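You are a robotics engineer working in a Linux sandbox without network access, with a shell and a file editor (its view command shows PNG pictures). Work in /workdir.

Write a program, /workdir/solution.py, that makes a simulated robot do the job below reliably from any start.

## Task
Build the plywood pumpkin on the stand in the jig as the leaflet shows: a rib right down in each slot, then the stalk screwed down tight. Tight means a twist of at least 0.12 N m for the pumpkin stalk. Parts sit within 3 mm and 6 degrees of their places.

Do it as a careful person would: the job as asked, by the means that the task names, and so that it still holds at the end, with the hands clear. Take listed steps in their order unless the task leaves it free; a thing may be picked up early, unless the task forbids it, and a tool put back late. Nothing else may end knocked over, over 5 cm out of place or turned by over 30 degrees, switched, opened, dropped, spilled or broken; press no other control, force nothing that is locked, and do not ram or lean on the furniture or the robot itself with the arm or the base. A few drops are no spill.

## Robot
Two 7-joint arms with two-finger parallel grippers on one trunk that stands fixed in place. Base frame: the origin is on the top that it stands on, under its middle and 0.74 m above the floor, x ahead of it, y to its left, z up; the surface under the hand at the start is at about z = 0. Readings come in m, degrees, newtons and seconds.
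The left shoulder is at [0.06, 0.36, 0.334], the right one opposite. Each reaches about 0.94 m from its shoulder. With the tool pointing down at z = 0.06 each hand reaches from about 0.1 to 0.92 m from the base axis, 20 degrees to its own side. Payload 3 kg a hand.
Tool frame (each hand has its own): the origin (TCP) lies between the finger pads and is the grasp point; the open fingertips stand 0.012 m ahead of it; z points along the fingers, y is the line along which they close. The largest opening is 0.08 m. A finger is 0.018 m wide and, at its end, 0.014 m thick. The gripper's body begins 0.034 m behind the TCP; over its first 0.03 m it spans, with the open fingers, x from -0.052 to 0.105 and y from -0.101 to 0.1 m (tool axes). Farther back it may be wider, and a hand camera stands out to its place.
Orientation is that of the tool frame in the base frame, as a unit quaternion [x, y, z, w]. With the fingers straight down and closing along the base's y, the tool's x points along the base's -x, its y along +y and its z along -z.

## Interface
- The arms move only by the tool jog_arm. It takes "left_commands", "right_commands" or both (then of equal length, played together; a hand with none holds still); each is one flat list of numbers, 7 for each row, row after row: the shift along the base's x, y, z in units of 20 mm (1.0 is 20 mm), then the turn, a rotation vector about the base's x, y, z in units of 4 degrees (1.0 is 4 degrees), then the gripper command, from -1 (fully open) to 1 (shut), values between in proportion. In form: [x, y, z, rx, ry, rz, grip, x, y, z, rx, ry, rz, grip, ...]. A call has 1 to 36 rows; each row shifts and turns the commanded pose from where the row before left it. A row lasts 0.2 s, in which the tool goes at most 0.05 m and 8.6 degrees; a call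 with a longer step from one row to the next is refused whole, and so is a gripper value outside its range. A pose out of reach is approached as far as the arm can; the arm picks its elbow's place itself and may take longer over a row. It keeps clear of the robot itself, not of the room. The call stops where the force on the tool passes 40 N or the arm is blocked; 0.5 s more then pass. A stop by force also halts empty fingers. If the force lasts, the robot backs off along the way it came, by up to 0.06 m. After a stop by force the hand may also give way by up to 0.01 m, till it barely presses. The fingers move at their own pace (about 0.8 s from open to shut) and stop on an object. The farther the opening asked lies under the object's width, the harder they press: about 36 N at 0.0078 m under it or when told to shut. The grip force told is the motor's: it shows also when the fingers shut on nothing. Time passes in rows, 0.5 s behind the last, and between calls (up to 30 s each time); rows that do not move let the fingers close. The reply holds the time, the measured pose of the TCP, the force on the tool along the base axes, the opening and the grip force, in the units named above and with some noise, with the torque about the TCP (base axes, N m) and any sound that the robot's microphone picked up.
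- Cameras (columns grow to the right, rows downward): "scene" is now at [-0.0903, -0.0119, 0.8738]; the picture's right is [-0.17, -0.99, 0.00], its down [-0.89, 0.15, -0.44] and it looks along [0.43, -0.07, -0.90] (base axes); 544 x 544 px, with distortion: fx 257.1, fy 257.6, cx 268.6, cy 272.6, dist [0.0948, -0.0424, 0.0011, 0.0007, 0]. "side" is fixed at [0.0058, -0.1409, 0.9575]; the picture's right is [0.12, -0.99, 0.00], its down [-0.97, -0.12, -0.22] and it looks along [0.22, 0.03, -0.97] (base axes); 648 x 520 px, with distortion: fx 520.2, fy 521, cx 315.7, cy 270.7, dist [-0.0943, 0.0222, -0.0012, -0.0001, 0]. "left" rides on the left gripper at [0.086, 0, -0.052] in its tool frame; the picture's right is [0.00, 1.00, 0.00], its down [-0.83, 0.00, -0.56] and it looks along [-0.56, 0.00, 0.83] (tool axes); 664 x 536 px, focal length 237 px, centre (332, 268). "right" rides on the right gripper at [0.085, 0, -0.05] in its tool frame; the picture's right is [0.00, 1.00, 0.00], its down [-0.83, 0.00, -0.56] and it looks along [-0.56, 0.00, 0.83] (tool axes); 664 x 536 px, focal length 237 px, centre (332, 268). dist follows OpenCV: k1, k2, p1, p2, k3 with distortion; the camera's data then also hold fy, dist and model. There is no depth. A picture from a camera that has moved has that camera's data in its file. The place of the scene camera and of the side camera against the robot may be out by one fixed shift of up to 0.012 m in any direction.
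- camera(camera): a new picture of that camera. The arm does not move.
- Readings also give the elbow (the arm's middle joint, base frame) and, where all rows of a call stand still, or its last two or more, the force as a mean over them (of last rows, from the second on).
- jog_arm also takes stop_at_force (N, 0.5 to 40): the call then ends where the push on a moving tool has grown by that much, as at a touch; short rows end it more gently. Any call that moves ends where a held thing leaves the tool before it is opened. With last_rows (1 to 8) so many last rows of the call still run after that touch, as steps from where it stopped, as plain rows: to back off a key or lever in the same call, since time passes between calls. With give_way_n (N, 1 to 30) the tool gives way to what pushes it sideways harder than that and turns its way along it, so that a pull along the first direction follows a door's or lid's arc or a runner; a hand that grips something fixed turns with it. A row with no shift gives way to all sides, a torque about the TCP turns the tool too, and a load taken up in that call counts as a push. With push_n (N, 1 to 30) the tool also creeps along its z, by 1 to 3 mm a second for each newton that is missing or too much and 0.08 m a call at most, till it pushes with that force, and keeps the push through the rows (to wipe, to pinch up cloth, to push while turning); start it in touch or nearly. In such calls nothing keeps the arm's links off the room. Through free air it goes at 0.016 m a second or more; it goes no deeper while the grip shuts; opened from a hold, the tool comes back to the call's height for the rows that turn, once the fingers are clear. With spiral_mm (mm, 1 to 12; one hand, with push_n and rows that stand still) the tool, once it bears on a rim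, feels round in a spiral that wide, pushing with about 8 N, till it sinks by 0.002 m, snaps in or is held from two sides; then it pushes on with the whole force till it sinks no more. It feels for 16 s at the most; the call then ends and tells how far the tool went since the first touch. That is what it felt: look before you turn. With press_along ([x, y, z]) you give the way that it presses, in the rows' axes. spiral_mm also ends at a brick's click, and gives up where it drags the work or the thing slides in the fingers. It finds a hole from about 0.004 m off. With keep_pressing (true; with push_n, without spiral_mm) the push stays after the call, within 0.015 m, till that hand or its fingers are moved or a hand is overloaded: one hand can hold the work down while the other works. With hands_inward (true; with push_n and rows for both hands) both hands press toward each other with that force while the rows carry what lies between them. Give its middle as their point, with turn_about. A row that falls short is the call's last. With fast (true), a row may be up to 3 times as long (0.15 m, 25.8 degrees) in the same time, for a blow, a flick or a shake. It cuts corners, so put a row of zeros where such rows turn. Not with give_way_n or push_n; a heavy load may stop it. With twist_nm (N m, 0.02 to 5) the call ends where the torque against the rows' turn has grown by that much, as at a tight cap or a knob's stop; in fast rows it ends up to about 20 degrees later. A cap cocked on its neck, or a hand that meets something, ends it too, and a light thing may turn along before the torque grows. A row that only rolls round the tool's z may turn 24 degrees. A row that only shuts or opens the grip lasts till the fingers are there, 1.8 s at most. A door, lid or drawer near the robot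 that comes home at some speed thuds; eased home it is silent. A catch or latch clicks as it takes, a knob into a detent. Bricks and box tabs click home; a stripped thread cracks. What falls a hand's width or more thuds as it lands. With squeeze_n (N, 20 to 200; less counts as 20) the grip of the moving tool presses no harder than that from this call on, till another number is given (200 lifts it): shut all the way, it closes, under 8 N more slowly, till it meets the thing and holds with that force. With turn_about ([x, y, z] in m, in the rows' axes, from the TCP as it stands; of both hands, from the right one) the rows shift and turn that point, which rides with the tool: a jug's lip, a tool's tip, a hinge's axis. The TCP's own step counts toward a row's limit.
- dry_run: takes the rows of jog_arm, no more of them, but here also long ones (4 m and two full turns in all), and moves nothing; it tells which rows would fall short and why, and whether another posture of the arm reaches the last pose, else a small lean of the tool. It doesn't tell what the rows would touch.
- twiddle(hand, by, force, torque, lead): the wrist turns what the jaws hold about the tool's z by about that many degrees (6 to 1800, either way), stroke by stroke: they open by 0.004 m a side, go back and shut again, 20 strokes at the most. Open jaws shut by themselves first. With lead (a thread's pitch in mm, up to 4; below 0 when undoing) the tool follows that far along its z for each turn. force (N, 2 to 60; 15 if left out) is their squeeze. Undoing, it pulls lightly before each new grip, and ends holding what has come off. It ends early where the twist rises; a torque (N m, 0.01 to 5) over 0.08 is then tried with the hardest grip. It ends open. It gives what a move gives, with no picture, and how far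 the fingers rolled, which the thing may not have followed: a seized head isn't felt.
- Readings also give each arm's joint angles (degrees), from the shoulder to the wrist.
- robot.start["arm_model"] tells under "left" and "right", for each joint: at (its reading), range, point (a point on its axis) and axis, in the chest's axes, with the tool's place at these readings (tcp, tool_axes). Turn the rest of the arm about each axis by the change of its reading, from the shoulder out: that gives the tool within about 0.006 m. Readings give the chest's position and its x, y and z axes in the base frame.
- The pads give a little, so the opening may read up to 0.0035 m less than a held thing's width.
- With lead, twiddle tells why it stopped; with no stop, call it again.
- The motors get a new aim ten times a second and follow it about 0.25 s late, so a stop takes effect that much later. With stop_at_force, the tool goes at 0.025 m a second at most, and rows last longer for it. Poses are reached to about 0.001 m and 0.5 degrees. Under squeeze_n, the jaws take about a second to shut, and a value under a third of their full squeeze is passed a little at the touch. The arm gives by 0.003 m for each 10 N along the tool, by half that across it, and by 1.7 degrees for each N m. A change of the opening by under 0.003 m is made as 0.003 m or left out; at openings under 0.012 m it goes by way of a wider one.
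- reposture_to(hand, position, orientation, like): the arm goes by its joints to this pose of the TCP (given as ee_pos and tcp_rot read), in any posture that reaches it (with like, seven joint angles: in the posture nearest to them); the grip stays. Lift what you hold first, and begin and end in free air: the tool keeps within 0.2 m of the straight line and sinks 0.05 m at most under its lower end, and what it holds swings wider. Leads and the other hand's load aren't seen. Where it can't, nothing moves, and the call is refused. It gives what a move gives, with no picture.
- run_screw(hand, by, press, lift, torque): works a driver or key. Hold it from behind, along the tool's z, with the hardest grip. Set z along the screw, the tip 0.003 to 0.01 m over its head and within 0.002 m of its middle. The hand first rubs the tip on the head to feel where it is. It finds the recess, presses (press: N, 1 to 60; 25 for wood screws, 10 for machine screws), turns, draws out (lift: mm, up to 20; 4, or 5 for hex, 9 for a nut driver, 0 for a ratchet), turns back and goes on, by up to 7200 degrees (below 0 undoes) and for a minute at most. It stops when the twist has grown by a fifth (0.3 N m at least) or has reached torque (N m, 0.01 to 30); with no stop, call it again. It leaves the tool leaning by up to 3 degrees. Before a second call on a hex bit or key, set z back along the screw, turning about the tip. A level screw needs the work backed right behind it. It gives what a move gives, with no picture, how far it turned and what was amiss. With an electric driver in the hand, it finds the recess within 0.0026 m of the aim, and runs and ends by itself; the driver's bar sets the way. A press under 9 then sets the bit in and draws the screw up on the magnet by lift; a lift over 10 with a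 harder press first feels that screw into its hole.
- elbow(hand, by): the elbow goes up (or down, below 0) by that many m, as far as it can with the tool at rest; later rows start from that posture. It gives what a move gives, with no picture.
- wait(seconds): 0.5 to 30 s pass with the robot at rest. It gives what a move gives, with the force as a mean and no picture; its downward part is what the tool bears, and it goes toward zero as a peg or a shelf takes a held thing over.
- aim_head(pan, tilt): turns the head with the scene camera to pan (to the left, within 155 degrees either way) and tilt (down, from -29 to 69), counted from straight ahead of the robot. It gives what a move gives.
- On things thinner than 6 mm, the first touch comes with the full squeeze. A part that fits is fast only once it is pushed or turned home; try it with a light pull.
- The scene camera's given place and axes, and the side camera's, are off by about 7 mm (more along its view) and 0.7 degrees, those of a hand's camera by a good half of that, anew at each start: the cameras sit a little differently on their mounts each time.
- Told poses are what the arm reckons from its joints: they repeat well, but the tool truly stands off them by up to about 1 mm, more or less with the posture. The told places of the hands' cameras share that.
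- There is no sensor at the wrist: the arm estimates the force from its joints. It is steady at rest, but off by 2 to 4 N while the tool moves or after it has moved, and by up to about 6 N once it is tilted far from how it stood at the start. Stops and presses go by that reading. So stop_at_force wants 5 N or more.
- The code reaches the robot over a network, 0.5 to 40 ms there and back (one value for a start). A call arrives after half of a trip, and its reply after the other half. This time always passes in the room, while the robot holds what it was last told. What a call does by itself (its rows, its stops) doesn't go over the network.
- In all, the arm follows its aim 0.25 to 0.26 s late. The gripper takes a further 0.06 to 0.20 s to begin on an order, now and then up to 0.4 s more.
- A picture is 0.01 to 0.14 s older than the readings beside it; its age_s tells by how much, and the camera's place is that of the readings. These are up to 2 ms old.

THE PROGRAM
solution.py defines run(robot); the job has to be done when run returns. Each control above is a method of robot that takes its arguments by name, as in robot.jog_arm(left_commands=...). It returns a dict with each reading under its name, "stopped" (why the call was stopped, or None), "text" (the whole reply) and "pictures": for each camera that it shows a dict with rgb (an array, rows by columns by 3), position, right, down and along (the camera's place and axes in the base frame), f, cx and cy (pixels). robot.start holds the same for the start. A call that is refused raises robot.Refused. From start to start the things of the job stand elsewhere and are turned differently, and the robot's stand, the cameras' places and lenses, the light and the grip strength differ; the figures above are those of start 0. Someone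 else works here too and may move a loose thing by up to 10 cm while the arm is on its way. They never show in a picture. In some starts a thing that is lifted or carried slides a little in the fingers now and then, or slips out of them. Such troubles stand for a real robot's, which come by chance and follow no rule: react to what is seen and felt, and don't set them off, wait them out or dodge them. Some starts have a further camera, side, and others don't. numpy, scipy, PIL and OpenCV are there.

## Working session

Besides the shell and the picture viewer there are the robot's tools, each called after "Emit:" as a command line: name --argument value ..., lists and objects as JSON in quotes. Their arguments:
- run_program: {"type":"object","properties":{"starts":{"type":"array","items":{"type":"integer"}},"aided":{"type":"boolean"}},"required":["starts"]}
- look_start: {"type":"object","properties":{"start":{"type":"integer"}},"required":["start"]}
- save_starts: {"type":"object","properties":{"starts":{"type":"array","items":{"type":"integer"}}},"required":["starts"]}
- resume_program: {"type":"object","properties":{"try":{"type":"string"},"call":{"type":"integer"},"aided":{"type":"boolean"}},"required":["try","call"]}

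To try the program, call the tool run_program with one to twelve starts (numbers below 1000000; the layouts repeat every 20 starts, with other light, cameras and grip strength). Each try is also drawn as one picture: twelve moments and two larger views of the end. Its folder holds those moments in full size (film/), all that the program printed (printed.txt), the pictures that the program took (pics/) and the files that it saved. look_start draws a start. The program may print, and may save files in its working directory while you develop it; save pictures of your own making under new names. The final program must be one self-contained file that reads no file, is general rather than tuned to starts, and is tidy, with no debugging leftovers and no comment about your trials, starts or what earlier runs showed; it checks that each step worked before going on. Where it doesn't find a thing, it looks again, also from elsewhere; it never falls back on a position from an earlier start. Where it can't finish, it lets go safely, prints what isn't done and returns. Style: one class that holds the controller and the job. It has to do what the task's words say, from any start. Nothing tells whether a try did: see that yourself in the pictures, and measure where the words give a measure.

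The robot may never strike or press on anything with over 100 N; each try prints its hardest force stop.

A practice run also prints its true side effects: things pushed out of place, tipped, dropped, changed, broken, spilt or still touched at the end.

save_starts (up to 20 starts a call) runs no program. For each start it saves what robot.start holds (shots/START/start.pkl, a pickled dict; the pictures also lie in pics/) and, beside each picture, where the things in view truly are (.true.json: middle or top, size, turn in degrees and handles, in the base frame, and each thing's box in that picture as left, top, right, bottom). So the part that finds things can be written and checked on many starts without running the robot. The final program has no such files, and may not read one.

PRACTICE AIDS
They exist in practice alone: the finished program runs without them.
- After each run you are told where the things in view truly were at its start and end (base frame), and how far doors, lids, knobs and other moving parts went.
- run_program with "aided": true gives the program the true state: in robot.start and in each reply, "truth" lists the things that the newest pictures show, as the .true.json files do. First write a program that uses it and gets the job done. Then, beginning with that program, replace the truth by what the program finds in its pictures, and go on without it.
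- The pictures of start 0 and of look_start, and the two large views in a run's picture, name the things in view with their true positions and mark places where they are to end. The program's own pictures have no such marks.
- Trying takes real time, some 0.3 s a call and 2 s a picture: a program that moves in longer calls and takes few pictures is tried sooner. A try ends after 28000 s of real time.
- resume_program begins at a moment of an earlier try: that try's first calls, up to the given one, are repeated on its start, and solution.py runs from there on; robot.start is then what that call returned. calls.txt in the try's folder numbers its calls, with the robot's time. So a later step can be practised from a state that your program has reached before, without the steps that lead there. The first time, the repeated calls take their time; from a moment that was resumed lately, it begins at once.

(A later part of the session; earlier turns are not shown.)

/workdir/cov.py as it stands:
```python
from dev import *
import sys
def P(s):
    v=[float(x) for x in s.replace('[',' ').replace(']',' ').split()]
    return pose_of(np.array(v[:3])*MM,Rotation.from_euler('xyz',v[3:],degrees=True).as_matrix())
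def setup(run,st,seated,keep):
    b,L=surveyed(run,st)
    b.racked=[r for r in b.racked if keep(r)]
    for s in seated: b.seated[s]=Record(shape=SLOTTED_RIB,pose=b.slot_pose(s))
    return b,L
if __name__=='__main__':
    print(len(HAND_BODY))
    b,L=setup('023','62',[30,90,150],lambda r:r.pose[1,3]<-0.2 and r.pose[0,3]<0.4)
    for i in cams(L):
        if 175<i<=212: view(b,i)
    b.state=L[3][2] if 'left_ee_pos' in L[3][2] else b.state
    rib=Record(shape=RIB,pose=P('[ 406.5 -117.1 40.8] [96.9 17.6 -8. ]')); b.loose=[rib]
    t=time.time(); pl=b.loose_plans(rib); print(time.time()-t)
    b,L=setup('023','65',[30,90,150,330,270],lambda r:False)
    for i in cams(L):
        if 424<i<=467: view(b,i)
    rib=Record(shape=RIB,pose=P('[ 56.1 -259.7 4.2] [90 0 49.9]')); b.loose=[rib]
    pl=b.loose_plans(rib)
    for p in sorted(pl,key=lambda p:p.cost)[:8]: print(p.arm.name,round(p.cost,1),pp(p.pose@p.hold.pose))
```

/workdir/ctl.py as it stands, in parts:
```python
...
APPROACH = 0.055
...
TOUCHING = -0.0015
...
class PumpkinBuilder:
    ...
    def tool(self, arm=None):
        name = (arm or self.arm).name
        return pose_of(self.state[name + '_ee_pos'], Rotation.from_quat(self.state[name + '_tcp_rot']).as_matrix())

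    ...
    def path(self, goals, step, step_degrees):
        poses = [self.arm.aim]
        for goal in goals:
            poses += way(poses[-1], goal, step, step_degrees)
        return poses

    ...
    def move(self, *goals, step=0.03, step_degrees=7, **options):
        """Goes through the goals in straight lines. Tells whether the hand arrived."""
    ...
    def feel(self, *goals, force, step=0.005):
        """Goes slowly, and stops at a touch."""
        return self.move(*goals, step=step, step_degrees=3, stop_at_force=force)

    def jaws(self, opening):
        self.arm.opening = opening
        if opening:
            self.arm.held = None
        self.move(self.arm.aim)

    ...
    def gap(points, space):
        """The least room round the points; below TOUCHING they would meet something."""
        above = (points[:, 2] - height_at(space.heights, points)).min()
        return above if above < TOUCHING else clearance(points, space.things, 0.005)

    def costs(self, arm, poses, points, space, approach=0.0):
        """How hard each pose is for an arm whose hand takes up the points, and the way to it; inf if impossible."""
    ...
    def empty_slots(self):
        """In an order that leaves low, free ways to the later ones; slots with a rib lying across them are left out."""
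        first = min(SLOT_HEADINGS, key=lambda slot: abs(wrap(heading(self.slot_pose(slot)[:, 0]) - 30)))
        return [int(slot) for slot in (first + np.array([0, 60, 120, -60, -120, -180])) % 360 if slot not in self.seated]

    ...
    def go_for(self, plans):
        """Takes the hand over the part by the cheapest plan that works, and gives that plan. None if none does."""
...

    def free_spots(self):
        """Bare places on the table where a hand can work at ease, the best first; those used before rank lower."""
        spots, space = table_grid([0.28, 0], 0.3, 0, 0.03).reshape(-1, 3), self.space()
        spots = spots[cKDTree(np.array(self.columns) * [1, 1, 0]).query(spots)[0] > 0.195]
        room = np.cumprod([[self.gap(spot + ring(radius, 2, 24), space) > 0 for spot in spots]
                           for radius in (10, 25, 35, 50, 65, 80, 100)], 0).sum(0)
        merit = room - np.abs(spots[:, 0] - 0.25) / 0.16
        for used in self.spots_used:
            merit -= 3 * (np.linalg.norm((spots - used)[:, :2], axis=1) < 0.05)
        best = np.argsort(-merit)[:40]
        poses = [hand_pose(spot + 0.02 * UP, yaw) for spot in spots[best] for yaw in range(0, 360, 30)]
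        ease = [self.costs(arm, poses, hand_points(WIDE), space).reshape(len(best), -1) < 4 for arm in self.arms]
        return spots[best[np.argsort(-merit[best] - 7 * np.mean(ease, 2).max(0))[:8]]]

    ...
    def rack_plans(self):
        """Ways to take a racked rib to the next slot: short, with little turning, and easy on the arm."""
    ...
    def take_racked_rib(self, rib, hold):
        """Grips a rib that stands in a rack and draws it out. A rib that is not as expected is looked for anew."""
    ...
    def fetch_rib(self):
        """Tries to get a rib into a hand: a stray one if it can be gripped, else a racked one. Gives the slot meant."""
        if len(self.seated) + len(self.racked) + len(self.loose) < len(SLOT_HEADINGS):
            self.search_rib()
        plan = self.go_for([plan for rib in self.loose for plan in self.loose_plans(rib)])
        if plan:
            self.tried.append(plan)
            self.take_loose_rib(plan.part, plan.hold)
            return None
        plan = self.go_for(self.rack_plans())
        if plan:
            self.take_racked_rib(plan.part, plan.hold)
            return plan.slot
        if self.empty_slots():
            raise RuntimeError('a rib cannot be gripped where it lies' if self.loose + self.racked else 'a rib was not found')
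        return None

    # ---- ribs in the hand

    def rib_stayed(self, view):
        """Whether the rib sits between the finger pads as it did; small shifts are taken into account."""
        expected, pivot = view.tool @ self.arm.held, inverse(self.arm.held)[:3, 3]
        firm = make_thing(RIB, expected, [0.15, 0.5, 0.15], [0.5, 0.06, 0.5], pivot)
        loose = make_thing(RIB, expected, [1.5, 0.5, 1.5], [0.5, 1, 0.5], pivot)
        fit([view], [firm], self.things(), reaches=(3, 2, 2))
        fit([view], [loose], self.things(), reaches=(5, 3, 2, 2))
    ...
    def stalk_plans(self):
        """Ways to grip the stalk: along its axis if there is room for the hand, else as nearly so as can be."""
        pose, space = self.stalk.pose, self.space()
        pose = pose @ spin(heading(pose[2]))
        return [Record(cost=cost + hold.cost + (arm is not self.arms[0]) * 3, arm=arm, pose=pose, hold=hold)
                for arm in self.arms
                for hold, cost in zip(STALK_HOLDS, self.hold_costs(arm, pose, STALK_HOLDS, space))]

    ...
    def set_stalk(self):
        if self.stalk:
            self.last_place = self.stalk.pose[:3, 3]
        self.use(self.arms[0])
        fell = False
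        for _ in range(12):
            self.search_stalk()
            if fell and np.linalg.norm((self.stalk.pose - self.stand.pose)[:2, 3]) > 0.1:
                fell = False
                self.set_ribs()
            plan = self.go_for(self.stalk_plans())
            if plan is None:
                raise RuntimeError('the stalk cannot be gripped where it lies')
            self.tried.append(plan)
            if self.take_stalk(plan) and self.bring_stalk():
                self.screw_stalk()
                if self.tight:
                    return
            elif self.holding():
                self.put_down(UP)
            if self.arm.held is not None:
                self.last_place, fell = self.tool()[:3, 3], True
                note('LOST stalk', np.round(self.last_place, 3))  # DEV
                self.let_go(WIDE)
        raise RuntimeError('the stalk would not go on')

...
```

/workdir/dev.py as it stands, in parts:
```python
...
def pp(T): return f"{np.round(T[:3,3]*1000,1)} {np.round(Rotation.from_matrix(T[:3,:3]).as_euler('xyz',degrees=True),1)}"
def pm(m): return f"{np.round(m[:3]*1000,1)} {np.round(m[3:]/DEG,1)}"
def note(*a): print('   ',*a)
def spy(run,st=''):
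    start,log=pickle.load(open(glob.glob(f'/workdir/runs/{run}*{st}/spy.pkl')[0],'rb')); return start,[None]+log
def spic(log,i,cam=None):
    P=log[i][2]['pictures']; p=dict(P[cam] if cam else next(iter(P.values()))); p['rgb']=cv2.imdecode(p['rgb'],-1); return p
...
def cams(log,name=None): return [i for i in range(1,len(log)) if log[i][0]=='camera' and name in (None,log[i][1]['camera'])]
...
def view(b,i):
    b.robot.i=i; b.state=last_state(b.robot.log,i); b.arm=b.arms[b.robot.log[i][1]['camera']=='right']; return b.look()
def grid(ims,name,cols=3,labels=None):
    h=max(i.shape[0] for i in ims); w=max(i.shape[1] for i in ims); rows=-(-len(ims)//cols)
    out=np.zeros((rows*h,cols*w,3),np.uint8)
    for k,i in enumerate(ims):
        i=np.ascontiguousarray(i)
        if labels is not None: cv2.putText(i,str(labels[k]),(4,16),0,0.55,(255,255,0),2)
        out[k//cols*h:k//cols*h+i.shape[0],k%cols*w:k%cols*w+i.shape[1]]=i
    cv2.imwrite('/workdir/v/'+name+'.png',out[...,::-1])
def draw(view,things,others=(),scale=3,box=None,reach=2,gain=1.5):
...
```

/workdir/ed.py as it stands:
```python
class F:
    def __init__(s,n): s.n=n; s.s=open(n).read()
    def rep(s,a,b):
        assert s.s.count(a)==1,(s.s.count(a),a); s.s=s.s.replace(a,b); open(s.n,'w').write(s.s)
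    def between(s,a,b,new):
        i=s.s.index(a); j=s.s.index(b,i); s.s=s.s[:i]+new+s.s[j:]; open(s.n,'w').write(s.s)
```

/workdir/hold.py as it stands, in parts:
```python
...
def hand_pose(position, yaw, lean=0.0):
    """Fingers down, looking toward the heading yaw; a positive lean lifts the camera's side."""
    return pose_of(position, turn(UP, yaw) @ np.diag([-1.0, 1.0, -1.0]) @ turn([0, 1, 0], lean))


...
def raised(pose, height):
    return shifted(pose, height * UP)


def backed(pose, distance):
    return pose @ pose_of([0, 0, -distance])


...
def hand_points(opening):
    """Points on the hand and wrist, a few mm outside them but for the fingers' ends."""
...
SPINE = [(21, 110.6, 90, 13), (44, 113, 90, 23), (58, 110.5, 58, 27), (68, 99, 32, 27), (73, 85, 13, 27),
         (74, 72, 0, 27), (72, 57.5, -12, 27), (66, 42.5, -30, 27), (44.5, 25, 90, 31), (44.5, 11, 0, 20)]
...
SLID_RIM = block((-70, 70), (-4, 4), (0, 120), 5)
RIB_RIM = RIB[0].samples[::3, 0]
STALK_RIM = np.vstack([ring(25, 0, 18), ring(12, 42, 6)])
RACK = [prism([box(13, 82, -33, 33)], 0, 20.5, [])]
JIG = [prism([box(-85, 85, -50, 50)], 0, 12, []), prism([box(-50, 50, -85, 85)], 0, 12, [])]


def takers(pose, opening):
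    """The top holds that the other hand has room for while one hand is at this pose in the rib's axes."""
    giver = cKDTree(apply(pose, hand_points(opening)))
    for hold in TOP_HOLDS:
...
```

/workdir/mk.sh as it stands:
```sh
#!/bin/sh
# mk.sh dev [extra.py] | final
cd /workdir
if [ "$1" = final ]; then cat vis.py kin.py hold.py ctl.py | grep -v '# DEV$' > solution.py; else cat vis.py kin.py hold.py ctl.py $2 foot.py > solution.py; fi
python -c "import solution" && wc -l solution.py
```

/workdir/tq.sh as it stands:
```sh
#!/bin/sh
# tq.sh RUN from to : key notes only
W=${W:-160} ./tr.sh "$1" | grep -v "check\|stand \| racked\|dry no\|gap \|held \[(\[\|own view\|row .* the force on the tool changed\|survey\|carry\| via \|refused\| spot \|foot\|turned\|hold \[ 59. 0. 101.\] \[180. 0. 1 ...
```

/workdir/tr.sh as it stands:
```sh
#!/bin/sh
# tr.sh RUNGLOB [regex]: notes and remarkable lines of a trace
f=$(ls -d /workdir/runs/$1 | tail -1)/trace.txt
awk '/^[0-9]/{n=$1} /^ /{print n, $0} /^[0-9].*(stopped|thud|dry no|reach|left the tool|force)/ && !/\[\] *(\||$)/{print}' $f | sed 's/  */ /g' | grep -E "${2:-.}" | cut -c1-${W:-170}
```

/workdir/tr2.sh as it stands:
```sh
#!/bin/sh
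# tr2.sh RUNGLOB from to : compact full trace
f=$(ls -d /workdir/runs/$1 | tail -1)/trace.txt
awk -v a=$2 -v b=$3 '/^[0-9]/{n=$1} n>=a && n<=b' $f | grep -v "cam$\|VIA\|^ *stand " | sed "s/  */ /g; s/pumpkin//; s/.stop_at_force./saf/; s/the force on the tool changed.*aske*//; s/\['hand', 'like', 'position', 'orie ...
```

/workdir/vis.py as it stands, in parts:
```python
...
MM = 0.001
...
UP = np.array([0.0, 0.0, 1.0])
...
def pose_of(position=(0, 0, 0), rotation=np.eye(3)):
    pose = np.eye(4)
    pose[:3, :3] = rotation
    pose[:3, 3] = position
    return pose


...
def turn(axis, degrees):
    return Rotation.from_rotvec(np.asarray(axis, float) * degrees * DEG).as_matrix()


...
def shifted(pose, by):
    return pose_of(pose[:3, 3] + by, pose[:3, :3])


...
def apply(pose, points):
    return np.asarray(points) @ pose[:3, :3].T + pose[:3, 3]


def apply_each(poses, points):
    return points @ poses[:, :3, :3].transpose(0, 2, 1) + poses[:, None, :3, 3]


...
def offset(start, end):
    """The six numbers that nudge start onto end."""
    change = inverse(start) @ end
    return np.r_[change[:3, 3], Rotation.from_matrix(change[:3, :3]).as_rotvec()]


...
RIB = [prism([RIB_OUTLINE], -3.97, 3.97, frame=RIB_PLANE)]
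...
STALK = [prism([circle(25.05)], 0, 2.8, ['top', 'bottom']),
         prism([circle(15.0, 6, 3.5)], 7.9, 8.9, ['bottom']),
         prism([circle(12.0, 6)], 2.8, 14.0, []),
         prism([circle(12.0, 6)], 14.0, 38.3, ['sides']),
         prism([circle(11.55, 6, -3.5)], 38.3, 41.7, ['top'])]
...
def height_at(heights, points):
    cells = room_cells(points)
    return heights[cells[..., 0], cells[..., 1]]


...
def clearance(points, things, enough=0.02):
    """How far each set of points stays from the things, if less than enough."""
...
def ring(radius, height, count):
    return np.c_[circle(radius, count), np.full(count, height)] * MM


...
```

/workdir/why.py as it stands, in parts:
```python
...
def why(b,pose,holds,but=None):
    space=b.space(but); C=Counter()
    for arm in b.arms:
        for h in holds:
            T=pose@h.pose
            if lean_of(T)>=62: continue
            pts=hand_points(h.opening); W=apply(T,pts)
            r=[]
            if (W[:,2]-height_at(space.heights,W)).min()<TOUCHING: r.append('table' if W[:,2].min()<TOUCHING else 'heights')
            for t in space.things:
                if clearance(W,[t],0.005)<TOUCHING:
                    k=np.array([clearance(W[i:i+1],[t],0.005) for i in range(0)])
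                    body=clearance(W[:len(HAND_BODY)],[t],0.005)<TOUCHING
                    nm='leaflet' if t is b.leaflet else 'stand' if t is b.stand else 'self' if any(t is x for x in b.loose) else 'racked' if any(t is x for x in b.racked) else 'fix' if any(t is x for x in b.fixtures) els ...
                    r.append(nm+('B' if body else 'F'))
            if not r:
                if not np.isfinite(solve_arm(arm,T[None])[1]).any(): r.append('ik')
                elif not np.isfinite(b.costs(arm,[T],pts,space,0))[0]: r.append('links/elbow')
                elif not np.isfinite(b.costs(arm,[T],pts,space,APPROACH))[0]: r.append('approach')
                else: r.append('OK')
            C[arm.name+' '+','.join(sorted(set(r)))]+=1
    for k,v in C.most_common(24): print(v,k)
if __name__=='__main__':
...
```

Emit:
run_program --starts '[65,67,2,3,8,19]' --aided true

```text
start 65: the program ran to its end; ended at 1007 s after 756 calls; force stops 0; side effects: none; picture: runs/027_start65/film.png
truly, at the start (base frame, m): pumpkin rib middle [0.3, 0.051, 0.067], turned 90.0 degrees; pumpkin rib middle [0.365, 0.051, 0.067], turned 90.0 degrees; pumpkin rib middle [0.43, 0.051, 0.067], turned 90.0 degrees; pumpkin rib middle [0.3, -0.321, 0.067], turned -90.0 degrees; pumpkin rib middle [0.365, -0.321, 0.067], turned -90.0 degrees; pumpkin rib middle [0.43, -0.321, 0.067], turned -90.0 degrees; pumpkin stalk middle [0.19, -0.218, 0.021], turned 80.0 degrees; pumpkin leaflet middle [0.584, -0.048, 0.133], turned -83.0 degrees; bow-tie wedge middle [0.395, 0.2, 0.007], turned -20.0 degrees; slotted oak stand middle [0.365, -0.135, 0.064], turned -90.0 degrees; bow-tie wedge middle [0.325, 0.2, 0.007], turned -120.0 degrees
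truly, at the end (base frame, m): pumpkin rib middle [0.322, -0.109, 0.067], turned 149.0 degrees; pumpkin rib middle [0.366, -0.085, 0.067], turned 89.0 degrees; pumpkin rib middle [0.409, -0.111, 0.067], turned 29.0 degrees; pumpkin rib middle [0.321, -0.159, 0.067], turned -150.0 degrees; pumpkin rib middle [0.364, -0.185, 0.067], turned -91.0 degrees; pumpkin rib middle [0.408, -0.161, 0.067], turned -31.0 degrees; pumpkin stalk middle [0.365, -0.135, 0.139], turned 99.0 degrees
Done: six ribs are down in their slots and the stalk is tight.
-0.3929 DROP LOST FOUND BACKOFF BACKOFF BACKOFF BACKOFF LAYDOWN FOUND DROP LOST FOUND SHOWN DROPSTALK LOST pecks 42

start 67: the program ran to its end; ended at 730 s after 527 calls; force stops 0; side effects: none; picture: runs/027_start67/film.png
truly, at the start (base frame, m): pumpkin rib middle [0.3, 0.051, 0.067], turned 90.0 degrees; pumpkin rib middle [0.365, 0.051, 0.067], turned 90.0 degrees; pumpkin rib middle [0.43, 0.051, 0.067], turned 90.0 degrees; pumpkin rib middle [0.3, -0.321, 0.067], turned -90.0 degrees; pumpkin rib middle [0.365, -0.321, 0.067], turned -90.0 degrees; pumpkin rib middle [0.43, -0.321, 0.067], turned -90.0 degrees; pumpkin stalk middle [0.169, -0.174, 0.021], turned -92.0 degrees; pumpkin leaflet middle [0.587, -0.122, 0.133], turned -95.0 degrees; bow-tie wedge middle [0.395, 0.2, 0.007], turned -20.0 degrees; slotted oak stand middle [0.365, -0.135, 0.064], turned -90.0 degrees; bow-tie wedge middle [0.325, 0.2, 0.007], turned -120.0 degrees; grooved frame rail middle [0.36, 0.27, 0.011], turned 0.0 degrees; grooved frame rail middle [0.36, 0.34, 0.011], turned 0.0 degrees
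truly, at the end (base frame, m): pumpkin rib middle [0.321, -0.11, 0.067], turned 150.0 degrees; pumpkin rib middle [0.365, -0.085, 0.067], turned 91.0 degrees; pumpkin rib middle [0.408, -0.11, 0.067], turned 31.0 degrees; pumpkin rib middle [0.365, -0.185, 0.067], turned -90.0 degrees; pumpkin rib middle [0.321, -0.16, 0.067], turned -149.0 degrees; pumpkin rib middle [0.408, -0.16, 0.067], turned -29.0 degrees; pumpkin stalk middle [0.365, -0.135, 0.139], turned -91.0 degrees
Done: six ribs are down in their slots and the stalk is tight.
-0.3849 DROP LOST FOUND DROP LOST FOUND LAYDOWN FOUND DROPSTALK LOST pecks 7

start 2: the program ran to its end; ended at 535 s after 458 calls; force stops 0; side effects: none; picture: runs/027_start2/film.png
truly, at the start (base frame, m): pumpkin rib middle [0.3, 0.051, 0.067], turned 90.0 degrees; pumpkin rib middle [0.365, 0.051, 0.067], turned 90.0 degrees; pumpkin rib middle [0.43, 0.051, 0.067], turned 90.0 degrees; pumpkin rib middle [0.3, -0.321, 0.067], turned -90.0 degrees; pumpkin rib middle [0.365, -0.321, 0.067], turned -90.0 degrees; pumpkin rib middle [0.43, -0.321, 0.067], turned -90.0 degrees; pumpkin stalk middle [0.176, -0.257, 0.021], turned -142.0 degrees; pumpkin leaflet middle [0.589, -0.212, 0.133], turned -86.0 degrees; slotted oak stand middle [0.365, -0.135, 0.064], turned -90.0 degrees; bow-tie wedge middle [0.395, 0.2, 0.007], turned -20.0 degrees
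truly, at the end (base frame, m): pumpkin rib middle [0.322, -0.111, 0.067], turned 150.0 degrees; pumpkin rib middle [0.409, -0.111, 0.067], turned 30.0 degrees; pumpkin rib middle [0.448, -0.096, 0.012], turned 13.0 degrees; pumpkin rib middle [0.322, -0.161, 0.067], turned -150.0 degrees; pumpkin rib middle [0.366, -0.186, 0.067], turned -90.0 degrees; pumpkin rib middle [0.409, -0.161, 0.067], turned -30.0 degrees; pumpkin stalk middle [0.176, -0.257, 0.021], turned -142.0 degrees
Stopped: a rib cannot be gripped where it lies
Not done: 1 slots are without a rib; the stalk is not screwed down tight.
-0.3759 DROP LOST FOUND DROP LOST FOUND LAYDOWN FOUND pecks 10

start 3: the program ran to its end; ended at 749 s after 563 calls; force stops 0; side effects: none; picture: runs/027_start3/film.png
truly, at the start (base frame, m): pumpkin rib middle [0.3, 0.051, 0.067], turned 90.0 degrees; pumpkin rib middle [0.365, 0.051, 0.067], turned 90.0 degrees; pumpkin rib middle [0.43, 0.051, 0.067], turned 90.0 degrees; pumpkin rib middle [0.3, -0.321, 0.067], turned -90.0 degrees; pumpkin rib middle [0.365, -0.321, 0.067], turned -90.0 degrees; pumpkin rib middle [0.43, -0.321, 0.067], turned -90.0 degrees; pumpkin stalk middle [0.126, -0.123, 0.021], turned 130.0 degrees; pumpkin leaflet middle [0.59, -0.116, 0.133], turned -85.0 degrees; bow-tie wedge middle [0.395, 0.2, 0.007], turned -20.0 degrees; slotted oak stand middle [0.365, -0.135, 0.064], turned -90.0 degrees; grooved frame rail middle [0.36, 0.27, 0.011], turned 0.0 degrees; bow-tie wedge middle [0.325, 0.2, 0.007], turned -120.0 degrees; grooved frame rail middle [0.36, 0.34, 0.011], turned 0.0 degrees
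truly, at the end (base frame, m): pumpkin rib middle [0.364, -0.084, 0.067], turned 91.0 degrees; pumpkin rib middle [0.321, -0.11, 0.067], turned 150.0 degrees; pumpkin rib middle [0.407, -0.109, 0.067], turned 31.0 degrees; pumpkin rib middle [0.365, -0.185, 0.067], turned -90.0 degrees; pumpkin rib middle [0.321, -0.16, 0.067], turned -149.0 degrees; pumpkin rib middle [0.408, -0.159, 0.067], turned -29.0 degrees; pumpkin stalk middle [0.364, -0.134, 0.139], turned 133.0 degrees
Done: six ribs are down in their slots and the stalk is tight.
-0.3869 DROP LOST FOUND SHOWN DROP LOST FOUND LAYDOWN FOUND DROPSTALK LOST pecks 6

start 8: the program ran to its end; ended at 608 s after 605 calls; force stops 0; side effects: none; picture: runs/027_start8/film.png
truly, at the start (base frame, m): pumpkin rib middle [0.25, 0.051, 0.067], turned 90.0 degrees; pumpkin rib middle [0.315, 0.051, 0.067], turned 90.0 degrees; pumpkin rib middle [0.38, 0.051, 0.067], turned 90.0 degrees; pumpkin rib middle [0.25, -0.321, 0.067], turned -90.0 degrees; pumpkin rib middle [0.315, -0.321, 0.067], turned -90.0 degrees; pumpkin rib middle [0.38, -0.321, 0.067], turned -90.0 degrees; pumpkin stalk middle [0.067, -0.179, 0.021], turned 42.0 degrees; pumpkin leaflet middle [0.542, -0.126, 0.133], turned -86.0 degrees; slotted oak stand middle [0.315, -0.135, 0.064], turned -90.0 degrees; bow-tie wedge middle [0.345, 0.2, 0.007], turned -20.0 degrees
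truly, at the end (base frame, m): pumpkin rib middle [0.272, -0.111, 0.067], turned 151.0 degrees; pumpkin rib middle [0.315, -0.085, 0.067], turned 90.0 degrees; pumpkin rib middle [0.359, -0.11, 0.067], turned 30.0 degrees; pumpkin rib middle [0.272, -0.161, 0.067], turned -150.0 degrees; pumpkin rib middle [0.315, -0.186, 0.067], turned -90.0 degrees; pumpkin rib middle [0.359, -0.16, 0.067], turned -30.0 degrees; pumpkin stalk middle [0.271, -0.04, 0.018], turned 116.0 degrees
Stopped: the stalk cannot be gripped where it lies
Not done: 0 slots are without a rib; the stalk is not screwed down tight.
-0.4 DROP LOST FOUND DROP LOST FOUND DROPSTALK LOST pecks 6

start 19: the program ran to its end; ended at 835 s after 640 calls; force stops 0; side effects: none; picture: runs/027_start19/film.png
truly, at the start (base frame, m): pumpkin rib middle [0.3, 0.001, 0.067], turned 90.0 degrees; pumpkin rib middle [0.365, 0.001, 0.067], turned 90.0 degrees; pumpkin rib middle [0.43, 0.001, 0.067], turned 90.0 degrees; pumpkin rib middle [0.3, -0.371, 0.067], turned -90.0 degrees; pumpkin rib middle [0.365, -0.371, 0.067], turned -90.0 degrees; pumpkin rib middle [0.43, -0.371, 0.067], turned -90.0 degrees; pumpkin stalk middle [0.136, -0.257, 0.021], turned 167.0 degrees; pumpkin leaflet middle [0.585, -0.246, 0.133], turned -82.0 degrees; bow-tie wedge middle [0.395, 0.15, 0.007], turned -20.0 degrees; slotted oak stand middle [0.365, -0.185, 0.064], turned -90.0 degrees; bow-tie wedge middle [0.325, 0.15, 0.007], turned -120.0 degrees; grooved frame rail middle [0.36, 0.22, 0.011], turned 0.0 degrees; grooved frame rail middle [0.36, 0.29, 0.011], turned 0.0 degrees
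truly, at the end (base frame, m): pumpkin rib middle [0.366, -0.135, 0.067], turned 89.0 degrees; pumpkin rib middle [0.322, -0.159, 0.067], turned 149.0 degrees; pumpkin rib middle [0.409, -0.161, 0.067], turned 30.0 degrees; pumpkin rib middle [0.321, -0.209, 0.067], turned -150.0 degrees; pumpkin rib middle [0.364, -0.235, 0.067], turned -91.0 degrees; pumpkin rib middle [0.408, -0.211, 0.067], turned -31.0 degrees; pumpkin stalk middle [0.365, -0.185, 0.139], turned 97.0 degrees
Done: six ribs are down in their slots and the stalk is tight.
-0.42 DROP LOST FOUND DROP LOST FOUND STAGES STAGES LAYDOWN FOUND NOGRIP FOUND DROPSTALK LOST pecks 11
```

```bash
cd /workdir; ./tq.sh 027_start2 | sed -n '/DROP/,$p' | grep -v "firm\|leaflet" | tail -32; echo; ./tq.sh 027_start8 | tail -7
```

```text
98 DROP 11 12
101 LOST [ 0.415 -0.107 0.115]
139 FOUND [ 416.5 -172.8 25.1] [-93.2 11. 13. ] [ 0.455 -0.091 0.01 ] 0.83 1.33
139 loose plans 0 []
175 loose plans 0 []
199 loose plans 0 []
222 loose plans 0 []
238 DROP 1 7
241 LOST [ 0.365 -0.009 0.116]
278 FOUND [266.4 67. 30.8] [-101.8 1.9 -5.4] [0.33 0.131 0.015] 0.84 1.33
278 loose plans 0 []
278 loose plans 206 [18. 18.3 18.6 18.9]
283 plan right 18.0 hold [ 74. -10.6 71.1] [ 0. 78. 90.] 0.036 lean 2 [57.3, 27.4, 2.0, 122.2, 1.8, 31.3, -27.1]
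284 pre ('[ 0.3 -3.3 -0.5] [-0.6 -0.2 1.3]', 0.87)
290 edge held ('[-0.5 0.2 0.7] [-0. 0.7 0. ]', 0.81)
298 edge held ('[0.5 0.7 0.1] [ 0.1 -0.4 -0.3]', 0.75)
298 meet right [342.8 -14.2 124.9] [-50.6 -0.7 -0.1] 16.8 taker [ 49. 0. 114.] [180. 0. 180.]
325 loose plans 0 []
356 LAYDOWN
365 put down [136.6 204.4 -2.9] [-50.1 0.3 -90.3] lean 50 16.7
404 FOUND [140.9 206.5 3.9] [-90. -0. -90.3] [0.211 0.148 0.004] 0.88 1.38
404 loose plans 0 []
404 loose plans 291 [19.5 20.6 20.7 20.7]
410 plan right 19.5 hold [72. -9. 57.5] [-90. -78. -0.] 0.036 lean 0 [28.4, 31.4, 41.9, 131.5, -42.3, 31.2, -64.0]
411 pre ('[-0.5 -0.6 -0.7] [-0.1 -0.2 0. ]', 0.81)
418 edge held ('[ 3.7 0.3 -3.9] [ 0.4 -2.7 0.1]', 0.89)
425 edge held ('[-0.2 0. 0.3] [-0. 0.2 -0.1]', 0.83)
425 meet right [ 362.5 -133.9 221.6] [-45.9 9.8 24.7] 22.7 taker [ 49. 0. 114.] [180. -14. -0.]
453 loose plans 0 []

557 plan right 3.8 hold [ 0. 0. 28.] [-180. 0. -165.] 0.044 lean 0 [55.4, 19.6, 17.7, 137.3, -14.1, 24.6, 62.5]
558 stalk near ('[189.5 121. -0.4] [-0. 0. 36.]', 0.86)
564 held stalk [ 0.6 -0. 27.6] [-180. -0.4 173.3] 0.83
565 DROPSTALK 5 13
566 jogr t566.1 [262.4 -28.9 212.4] w0.0309 F[-2.0, 1.8, 0.2] [] ['heard: thud'] 
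568 LOST stalk [ 0.262 -0.029 0.212]
586 stalk at [251.8 -45.6 24.2] [-170.1 70.3 -153.7] 0.81
```

```bash
cd /workdir && python - <<'E'
from dev import *
ims=[];lab=[]
for st in ('start2','start8'):
    start,L=spy('027',st); c=cams(L)
    for i in c[-3:-1] if st=='start8' else c[-3:-1]:
        ims.append((255*(spic(L,i)['rgb']/255.*1.4).clip(0,1)**0.8).astype(np.uint8)[:445]); lab.append(st+' '+str(i))
grid(ims,'a',2,lab)
E
```

```text
(no output)
```

View /workdir/v/a.png

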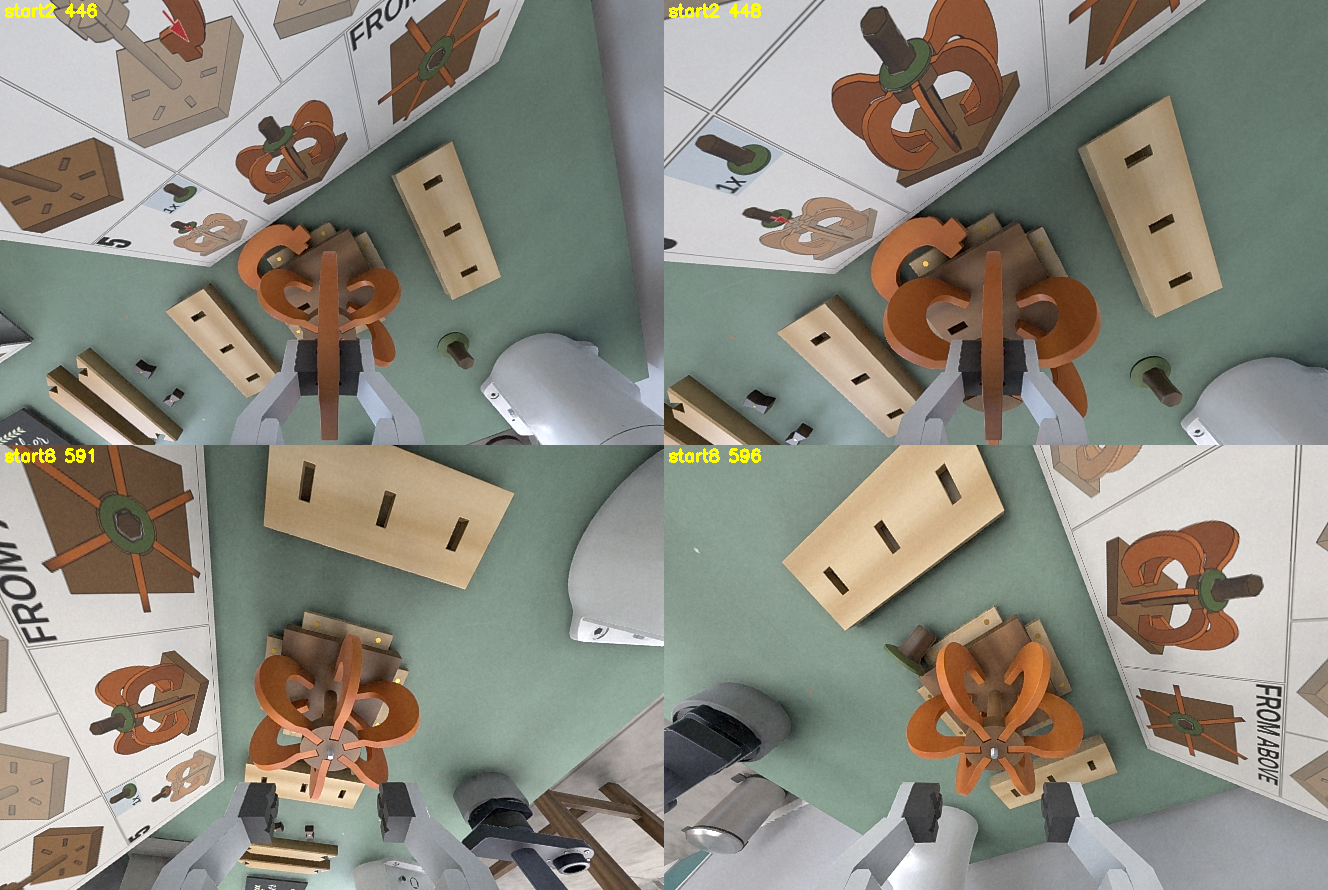

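```bash
cd /workdir && python - <<'E'
from ed import F
h=F('hold.py')
h.rep('''RIB_RIM = RIB[0].samples[::3, 0]
STALK_RIM = np.vstack([ring(25, 0, 18), ring(12, 42, 6)])
''','''RIB_RIM = RIB[0].samples[::3, 0]
RIB_CORE = np.array([[x, 0, z] for x, z, *_ in SPINE[:-1]]) * MM
STALK_RIM = np.vstack([ring(25, 0, 18), ring(12, 42, 6)])
STALK_CORE = np.array([[0, 0, 1.4], [0, 0, 22], [0, 0, 34]]) * MM
# Shut fingers that bear with the lowest edge of their ends on the origin, and the room that a hand wants round a part.
PRESSES = [Record(pose=hand_pose(0, yaw, lean) @ pose_of([0.009 * np.sign(lean), 0, -0.012]), opening=0, cost=abs(lean) / 10)
           for yaw, lean in product(range(0, 360, 20), (0, 18, -18, 34, -34, 50, -50))]
HAND_ROOM = np.vstack([ring(radius, height, 24) for radius, height in product((30, 55, 80, 110), (8, 50, 90))])
''')
c=F('ctl.py')
c.rep('''    def free_spots(self):''','''    def drag_plans(self, part, rim, core):
        """Ways to press shut fingers on a part, over a point of its core, and draw it to where there is more room."""
        space, around, rim, plans = self.space(), self.space(but=part), apply(part.pose, rim), []
        tops = apply(part.pose, core)[:, None] + np.arange(0, 0.05, MM)[:, None] * UP
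        tops = tops[np.arange(len(tops)), (clearance(tops[:, :, None], [part]) > 0.002).argmax(1)]
        drags = [turn(UP, yaw) @ [length, 0, 0] for yaw, length in product(range(0, 360, 15), (0.025, 0.05, 0.08))]
        drags = [drag for drag in drags if self.gap(np.vstack([rim + share * drag + 0.002 * UP for share
                                                               in np.linspace(0, 1, 12)]), around) > -0.003]
        clouds = np.reshape(drags, (-1, 1, 3)) + rim.mean(0) * [1, 1, 0] + HAND_ROOM
        free = (clouds[..., 2] > height_at(around.heights, clouds)) & (clearance(clouds[:, :, None], around.things) > 0)
        starts = [(pose_of(top), press) for top, press in product(tops, PRESSES)]
        tools = np.array([pose @ press.pose for pose, press in starts])
        for arm in self.arms:
            entering = self.costs(arm, tools, hand_points(0), space, APPROACH) + [press.cost for _, press in starts]
            for index, choice in product(np.argsort(entering)[:60], np.argsort(-free.mean(1))[:6]):
                swept = np.array([shifted(tools[index], share * drags[choice]) for share in np.linspace(0.2, 1, 5)])
                if self.gap(np.vstack(apply_each(swept, hand_points(0))), around) > TOUCHING:
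                    plans.append(Record(cost=entering[index] - 100 * free[choice].mean(), arm=arm, drag=drags[choice],
                                        pose=starts[index][0], hold=starts[index][1]))
        note('drag plans', len(drags), len(plans))  # DEV
        return plans

    def drag(self, part, rim, core):
        """Draws a part that can't be gripped into the open with the fingertips. Tells whether a way was found."""
        plan = self.go_for(self.drag_plans(part, rim, core))
        if plan:
            self.tried.append(plan)
            self.last_place, start = apply(part.pose, rim.mean(0)) + plan.drag / 2, plan.pose @ plan.hold.pose
            self.jaws(0)
            if self.feel(backed(start, 0.004), force=9):
                self.feel(start, raised(start, -0.008), force=6, step=0.002)
            note('DRAG', np.round(plan.drag, 3), pm(offset(start, self.tool())), self.state['stopped'])  # DEV
            if np.linalg.norm((self.tool() - start)[:3, 3]) < 0.01:
                pressing = dict(push_n=7, press_along=[0, 0, -1]) if self.state['stopped'] else dict(stop_at_force=9)
                self.move(shifted(self.tool(), plan.drag), step=0.005, **pressing)
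            self.feel(raised(self.tool(), 0.006), backed(raised(self.tool(), 0.006), APPROACH), force=12)
        return plan is not None

    def free_spots(self):''')
c.between('''        plan = self.go_for(self.rack_plans())''','''    # ---- ribs in the hand''','''        if self.loose and self.drag(self.loose[0], RIB_RIM, RIB_CORE):
            del self.loose[0]
            return None
        plan = self.go_for(self.rack_plans())
        if plan:
            self.take_racked_rib(plan.part, plan.hold)
            return plan.slot
        if self.empty_slots():
            raise RuntimeError('a rib cannot be gripped where it lies' if self.loose + self.racked else 'a rib was not found')
        return None

''')
c.rep('''            if plan is None:
                raise RuntimeError('the stalk cannot be gripped where it lies')
''','''            if plan is None:
                if not self.drag(self.stalk, STALK_RIM, STALK_CORE):
                    raise RuntimeError('the stalk cannot be gripped where it lies')
                continue
''')
E
cat > t1.py <<'E'
from why import *
for lean in (0,30,-30):
    T=hand_pose(0, 0, lean) @ pose_of([0.009 * np.sign(lean), 0, -0.012]); print(lean,apply(T,hand_points(0))[:,2].min())
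def show(b,pl):
    for p in sorted(pl,key=lambda p:p.cost)[:4]: print(p.arm.name,round(p.cost,1),pp(p.pose@p.hold.pose),np.round(p.drag,3))
b,L=setup('027','start2',[30,150,210,270,330],lambda r:False)
for i in cams(L):
    if 100<i<=140: view(b,i)
rib=Record(shape=RIB,pose=P('[ 416.5 -172.8 25.1] [-93.2 11. 13. ]')); b.loose=[rib]
t=time.time(); show(b,b.drag_plans(rib,RIB_RIM,RIB_CORE)); print(time.time()-t)
b,L=setup('027','start8',[30,90,150,210,270,330],lambda r:False)
for i in cams(L):
    if 568<i<=600: view(b,i)
b.stalk=Record(shape=STALK,pose=P('[251.8 -45.6 24.2] [-170.1 70.3 -153.7]'))
t=time.time(); show(b,b.drag_plans(b.stalk,STALK_RIM,STALK_CORE)); print(time.time()-t)
print([ (round(p.cost,1)) for p in b.stalk_plans() if p.cost<np.inf])
E
python t1.py 2>&1 | grep -v "^    [^d]" | cut -c1-200; W=200 ./tr2.sh 027_start8 596 606
```

```text
0 0.0
30 0.0
-30 -0.014260907637269131
    drag plans 0 0
9.300716876983643
    drag plans 26 192
right -90.9 [253.4 -45.9  49.7] [180. -34. -60.] [-0.08  0.    0.  ]
right -90.8 [253.2 -46.   49.7] [180. -34. -80.] [-0.08  0.    0.  ]
right -90.7 [271.9 -40.7  46.9] [180. -34. -80.] [-0.08  0.    0.  ]
right -90.2 [282.5 -37.6  42.9] [ 180.  -34. -100.] [-0.077  0.021  0.   ]
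7.725778102874756
[]
599 repr [ 256.5 -120.2 220.3] w44 F[-1.4, 1.0, -0.6]  
 check 30 [0.3 0.1 0. ] 0.94 338
 check 90 [ 0.6 -0.2 -0.1] 0.95 328
 check 150 [ 0.1 0.5 -0.3] 0.95 315
 check 210 [0.3 0.4 0.1] 0.97 371
 check 270 [ 0.7 -0. -0.1] 0.9 302
 check 330 [ 0.5 0.2 -0.3] 0.94 330
602 repr [ 387.1 -361. 763.9] w44 F[0.1, 1.8, 0.5]  
```

```bash
cd /workdir && cat > t1.py <<'E'
from why import *
b,L=setup('027','start2',[30,150,210,270,330],lambda r:False)
V=[view(b,i) for i in cams(L) if 100<i<=140]
rib=Record(shape=RIB,pose=P('[ 416.5 -172.8 25.1] [-93.2 11. 13. ]')); b.loose=[rib]
rim=apply(rib.pose,RIB_RIM); sp=b.space(rib)
print([round(clearance(rim,[t])*1000,1) for t in sp.things],(rim[:,2]-height_at(sp.heights,rim)).min())
grid([draw(v,[rib],scale=440) for v in V[-3:]],'a',3)
E
python t1.py 2>&1 | grep -v "^    [^d]" | cut -c1-200
```

```text
[1.3, 20.0, 0.3, 5.3, 20.0, 20.0, 20.0, -0.8, 20.0, 20.0, 20.0, 20.0, 20.0, 20.0, -1.6] -4.803382910833348e-05
```

View /workdir/v/a.png

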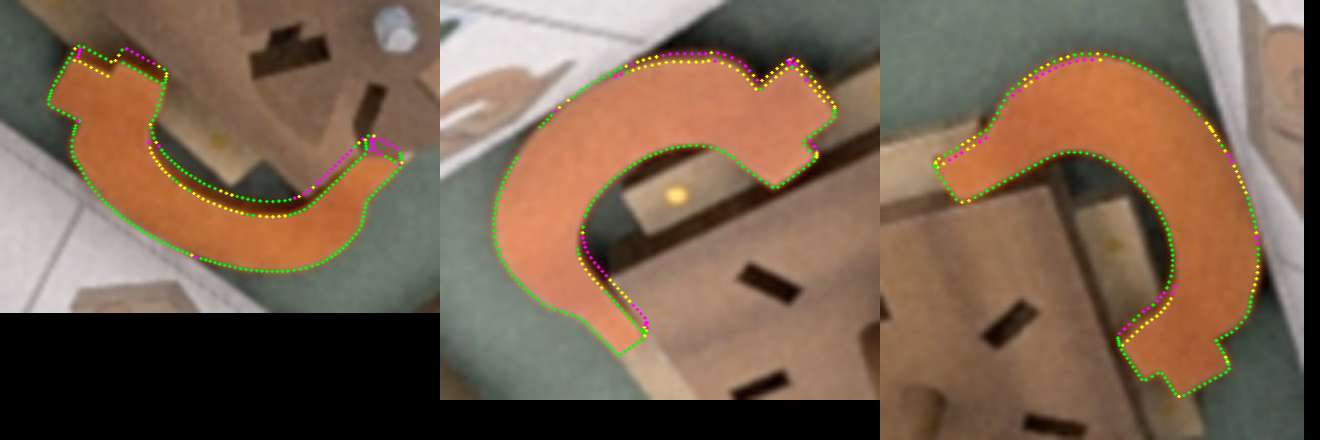

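```bash
cd /workdir && python - <<'E'
from ed import F
c=F('ctl.py')
c.rep("rim + share * drag + 0.002 * UP","rim + share * drag + 0.007 * UP")
c.rep('''        clouds = np.reshape(drags, (-1, 1, 3)) + rim.mean(0) * [1, 1, 0] + HAND_ROOM
''','''        if not drags:
            return plans
        clouds = np.array(drags)[:, None] + rim.mean(0) * [1, 1, 0] + HAND_ROOM
''')
E
cat > res.py <<'E'


def run(robot):
    import sys; sys.path.insert(0, '/workdir'); sys.dont_write_bytecode = True
    import dev, cov
    dev.note = lambda *a: None
    real = np.array(robot.start['left_ee_pos'])
    b, L = RESUME(cov, dev, robot)
    dev.note = note
    b.robot, b.state = robot, robot.start
    for arm in b.arms:
        arm.aim, arm.opening = b.tool(arm), max(0.024, round(robot.start[arm.name + '_gripper_width'], 3))
    b.survey = lambda: None
    b.run()
E
cat > r1.py <<'E'
def RESUME(cov, dev, robot):
    b, L = cov.setup('027', 'start2', [30, 150, 210, 270, 330], lambda r: False)
    for i in dev.cams(L):
        if 100 < i <= 140: dev.view(b, i)
    b.last_place = np.array([0.45, -0.09, 0]); b.arm = b.arms[0]
    return b, L
E
cat res.py r1.py > x.py; ./mk.sh dev x.py; tail -12 runs/027_start2/calls.txt | cut -c1-120;  W=200 ./tr2.sh 027_start2 449 460
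```

```text
2086 solution.py
444 511.2 s dry_run
445 512.9 s jog_arm
446 512.9 s camera
447 517.7 s jog_arm
448 517.7 s camera
449 520.3 s jog_arm
450 524.1 s jog_arm
451 525.2 s jog_arm
452 526.3 s jog_arm
453 526.3 s camera
454 531.3 s jog_arm
455 535.4 s reposture_to
449 jogl [ 408.4 -160.5 132.3] w079 F[2.7, 0.5, -0.4] [saf] | rib [-11 0 45] z[0.028, 0.143] y-30.0 t0
450 jogl [ 408.6 -161. 114.1] w079 F[1.4, 1.0, 0.2] [saf] ['row 15 : '] | rib [-11 0 46] z[0.009, 0.125] y-30.0 t0
 gap -0.5 [[0.7, -0.5], [0.8, -0.2]]
451 jogl [ 408.6 -161. 114. ] w24 F[1.5, 1.0, -0.1] | rib [-11 0 46] z[0.009, 0.125] y-30.0 t0
452 jogl [ 397.5 -153.4 166.9] w24 F[3.2, 0.9, -1.8] 
 check 330 [ 0.4 -0.2 0.2] 0.95 97
 loose plans 0 
454 jogl [ 397.2 -153.4 198.8] w24 F[2.4, 1.2, -2.7] 
455 repl [387.2 360. 763.8] w24 F[1.9, 0.4, -2.0]  
```

Emit:
resume_program --try "027_start2" --call 452 --aided true

```text
start 2: the program ran to its end; ended at 595 s after 37 calls; force stops 0; side effects: none; picture: runs/028_start2/film.png
truly, at the start (base frame, m): pumpkin rib middle [0.3, 0.051, 0.067], turned 90.0 degrees; pumpkin rib middle [0.365, 0.051, 0.067], turned 90.0 degrees; pumpkin rib middle [0.43, 0.051, 0.067], turned 90.0 degrees; pumpkin rib middle [0.3, -0.321, 0.067], turned -90.0 degrees; pumpkin rib middle [0.365, -0.321, 0.067], turned -90.0 degrees; pumpkin rib middle [0.43, -0.321, 0.067], turned -90.0 degrees; pumpkin stalk middle [0.176, -0.257, 0.021], turned -142.0 degrees; pumpkin leaflet middle [0.589, -0.212, 0.133], turned -86.0 degrees; slotted oak stand middle [0.365, -0.135, 0.064], turned -90.0 degrees; bow-tie wedge middle [0.395, 0.2, 0.007], turned -20.0 degrees
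truly, at the end (base frame, m): pumpkin rib middle [0.322, -0.111, 0.067], turned 150.0 degrees; pumpkin rib middle [0.409, -0.111, 0.067], turned 30.0 degrees; pumpkin rib middle [0.448, -0.096, 0.012], turned 13.0 degrees; pumpkin rib middle [0.322, -0.161, 0.067], turned -150.0 degrees; pumpkin rib middle [0.366, -0.186, 0.067], turned -90.0 degrees; pumpkin rib middle [0.409, -0.161, 0.067], turned -30.0 degrees; pumpkin stalk middle [0.176, -0.257, 0.021], turned -142.0 degrees
Stopped: a rib cannot be gripped where it lies
Not done: 1 slots are without a rib; the stalk is not screwed down tight.
-0.3629 FOUND pecks 0
```

```bash
cd /workdir && grep "^    " runs/028_start2/trace.txt | cut -c1-160; cat > t1.py <<'E'
from why import *
b,L=setup('027','start2',[30,150,210,270,330],lambda r:False)
V=[view(b,i) for i in cams(L) if 100<i<=140]
rib=Record(shape=RIB,pose=P('[ 416.5 -172.8 25.1] [-93.2 11. 13. ]')); b.loose=[rib]
rim=apply(rib.pose,RIB_RIM); sp=b.space(rib)
for yaw in range(45,136,15):
    d=turn(UP,yaw)@[0.025,0,0]; W=np.vstack([rim+s*d+0.007*UP for s in np.linspace(0,1,12)])
    print(yaw,[(k,round(clearance(W,[t])*1000,1)) for k,t in enumerate(sp.things) if clearance(W,[t])<0],round((W[:,2]-height_at(sp.heights,W)).min()*1000,1))
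E
python t1.py 2>&1 | grep -v "^    [^d]" | cut -c1-200
```

```text
    check 90 [-0.3 -0.4  1.1] 0.32 321
    leaflet [-0.   0.9 -0. ] [-0.1  0.1 -0.1] 0.91
    spot [ 0.457 -0.08   0.025] ('[ 416.  -173.1   24.1] [-93.   10.4  13.2]', 0.83)
    FOUND [ 416.3 -172.7   25.2] [-92.8  11.4  13.1] [ 0.455 -0.091  0.01 ] 0.82 1.32
    loose plans 0 []
    drag plans 6 2
45 [(2, -8.0)] 7.0
60 [(2, -4.4), (3, -0.3)] 7.0
75 [(2, -2.0), (3, -1.0)] 7.0
90 [(3, -2.0)] 7.0
105 [(0, -1.1), (3, -2.0)] 7.0
120 [(0, -1.5), (3, -2.0)] 7.0
135 [(0, -2.8), (3, -3.5)] 7.0
```

```bash
cd /workdir && cat > t1.py <<'E'
from why import *
b,L=setup('027','start2',[30,150,210,270,330],lambda r:False)
V=[view(b,i) for i in cams(L) if 100<i<=140]
part=rib=Record(shape=RIB,pose=P('[ 416.5 -172.8 25.1] [-93.2 11. 13. ]')); b.loose=[rib]
tops = apply(part.pose, RIB_CORE)[:, None] + np.arange(0, 0.05, MM)[:, None] * UP
tops = tops[np.arange(len(tops)), (clearance(tops[:, :, None], [part]) > 0.002).argmax(1)]
print(tops.round(3))
for top in tops[:4]:
    print(top); why(b,pose_of(top),PRESSES)
E
sed -i 's/most_common(24)/most_common(40)/' why.py; python t1.py 2>&1 | grep -v "^    [^d]" | grep -v "right.*[BF]" | awk '/^\[/{n=0} n++<12 || /OK|ik|links|appr/' | cut -c1-200
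```

```text
[[ 0.411 -0.061  0.022]
 [ 0.432 -0.053  0.018]
 [ 0.446 -0.053  0.015]
 [ 0.458 -0.062  0.014]
 [ 0.466 -0.074  0.014]
 [ 0.47  -0.087  0.014]
 [ 0.472 -0.101  0.015]
 [ 0.47  -0.117  0.017]
 [ 0.453 -0.139  0.022]]
[ 0.4105972  -0.06083052  0.02203258]
38 left seatedB,standB
23 left seatedB
14 left leafletB,seatedB
14 left leafletB,seatedB,standB
6 left fixB,seatedB,standB,table
5 left fixB,seatedB,standB
4 left leafletB
3 left fixB,leafletB,table
2 left fixB,leafletB,seatedB,selfB,standB
2 left fixB,leafletB,seatedB,selfB,standB,table
2 left leafletB,seatedB,selfB,table
1 left OK
1 right OK
[ 0.43203202 -0.05342261  0.01751247]
23 left leafletB,seatedB
18 left leafletB,seatedB,standB
17 left seatedB,standB
8 left fixB,seatedB,standB,table
7 left seatedB
7 left leafletB
6 left fixB,leafletB,table
5 left leafletB,table
4 left fixB,leafletB,seatedB,selfB,standB,table
4 left fixB,seatedB,standB
3 left fixB,leafletB
1 left OK
[ 0.44601002 -0.0527573   0.01497813]
28 left leafletB,seatedB
23 left leafletB,seatedB,standB
11 left leafletB
9 left leafletB,table
6 left fixB,seatedB,standB,table
6 left seatedB,standB
5 left seatedB
5 left fixB,leafletB,table
4 left fixB,leafletB,seatedB,selfB,standB,table
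4 left fixB,seatedB,standB
3 left fixB,leafletB
1 left OK
[ 0.45827696 -0.06170935  0.01370019]
32 left leafletB,seatedB
23 left leafletB,seatedB,standB
14 left leafletB
9 left leafletB,table
8 left fixB,seatedB,standB,table
6 left fixB,leafletB,table
5 left seatedB,standB
4 left fixB,leafletB,seatedB,selfB,standB,table
4 left leafletB,seatedB,table
3 left fixB,leafletB
3 left fixB,leafletB,seatedB,selfB,standB
1 left OK
1 right OK
```

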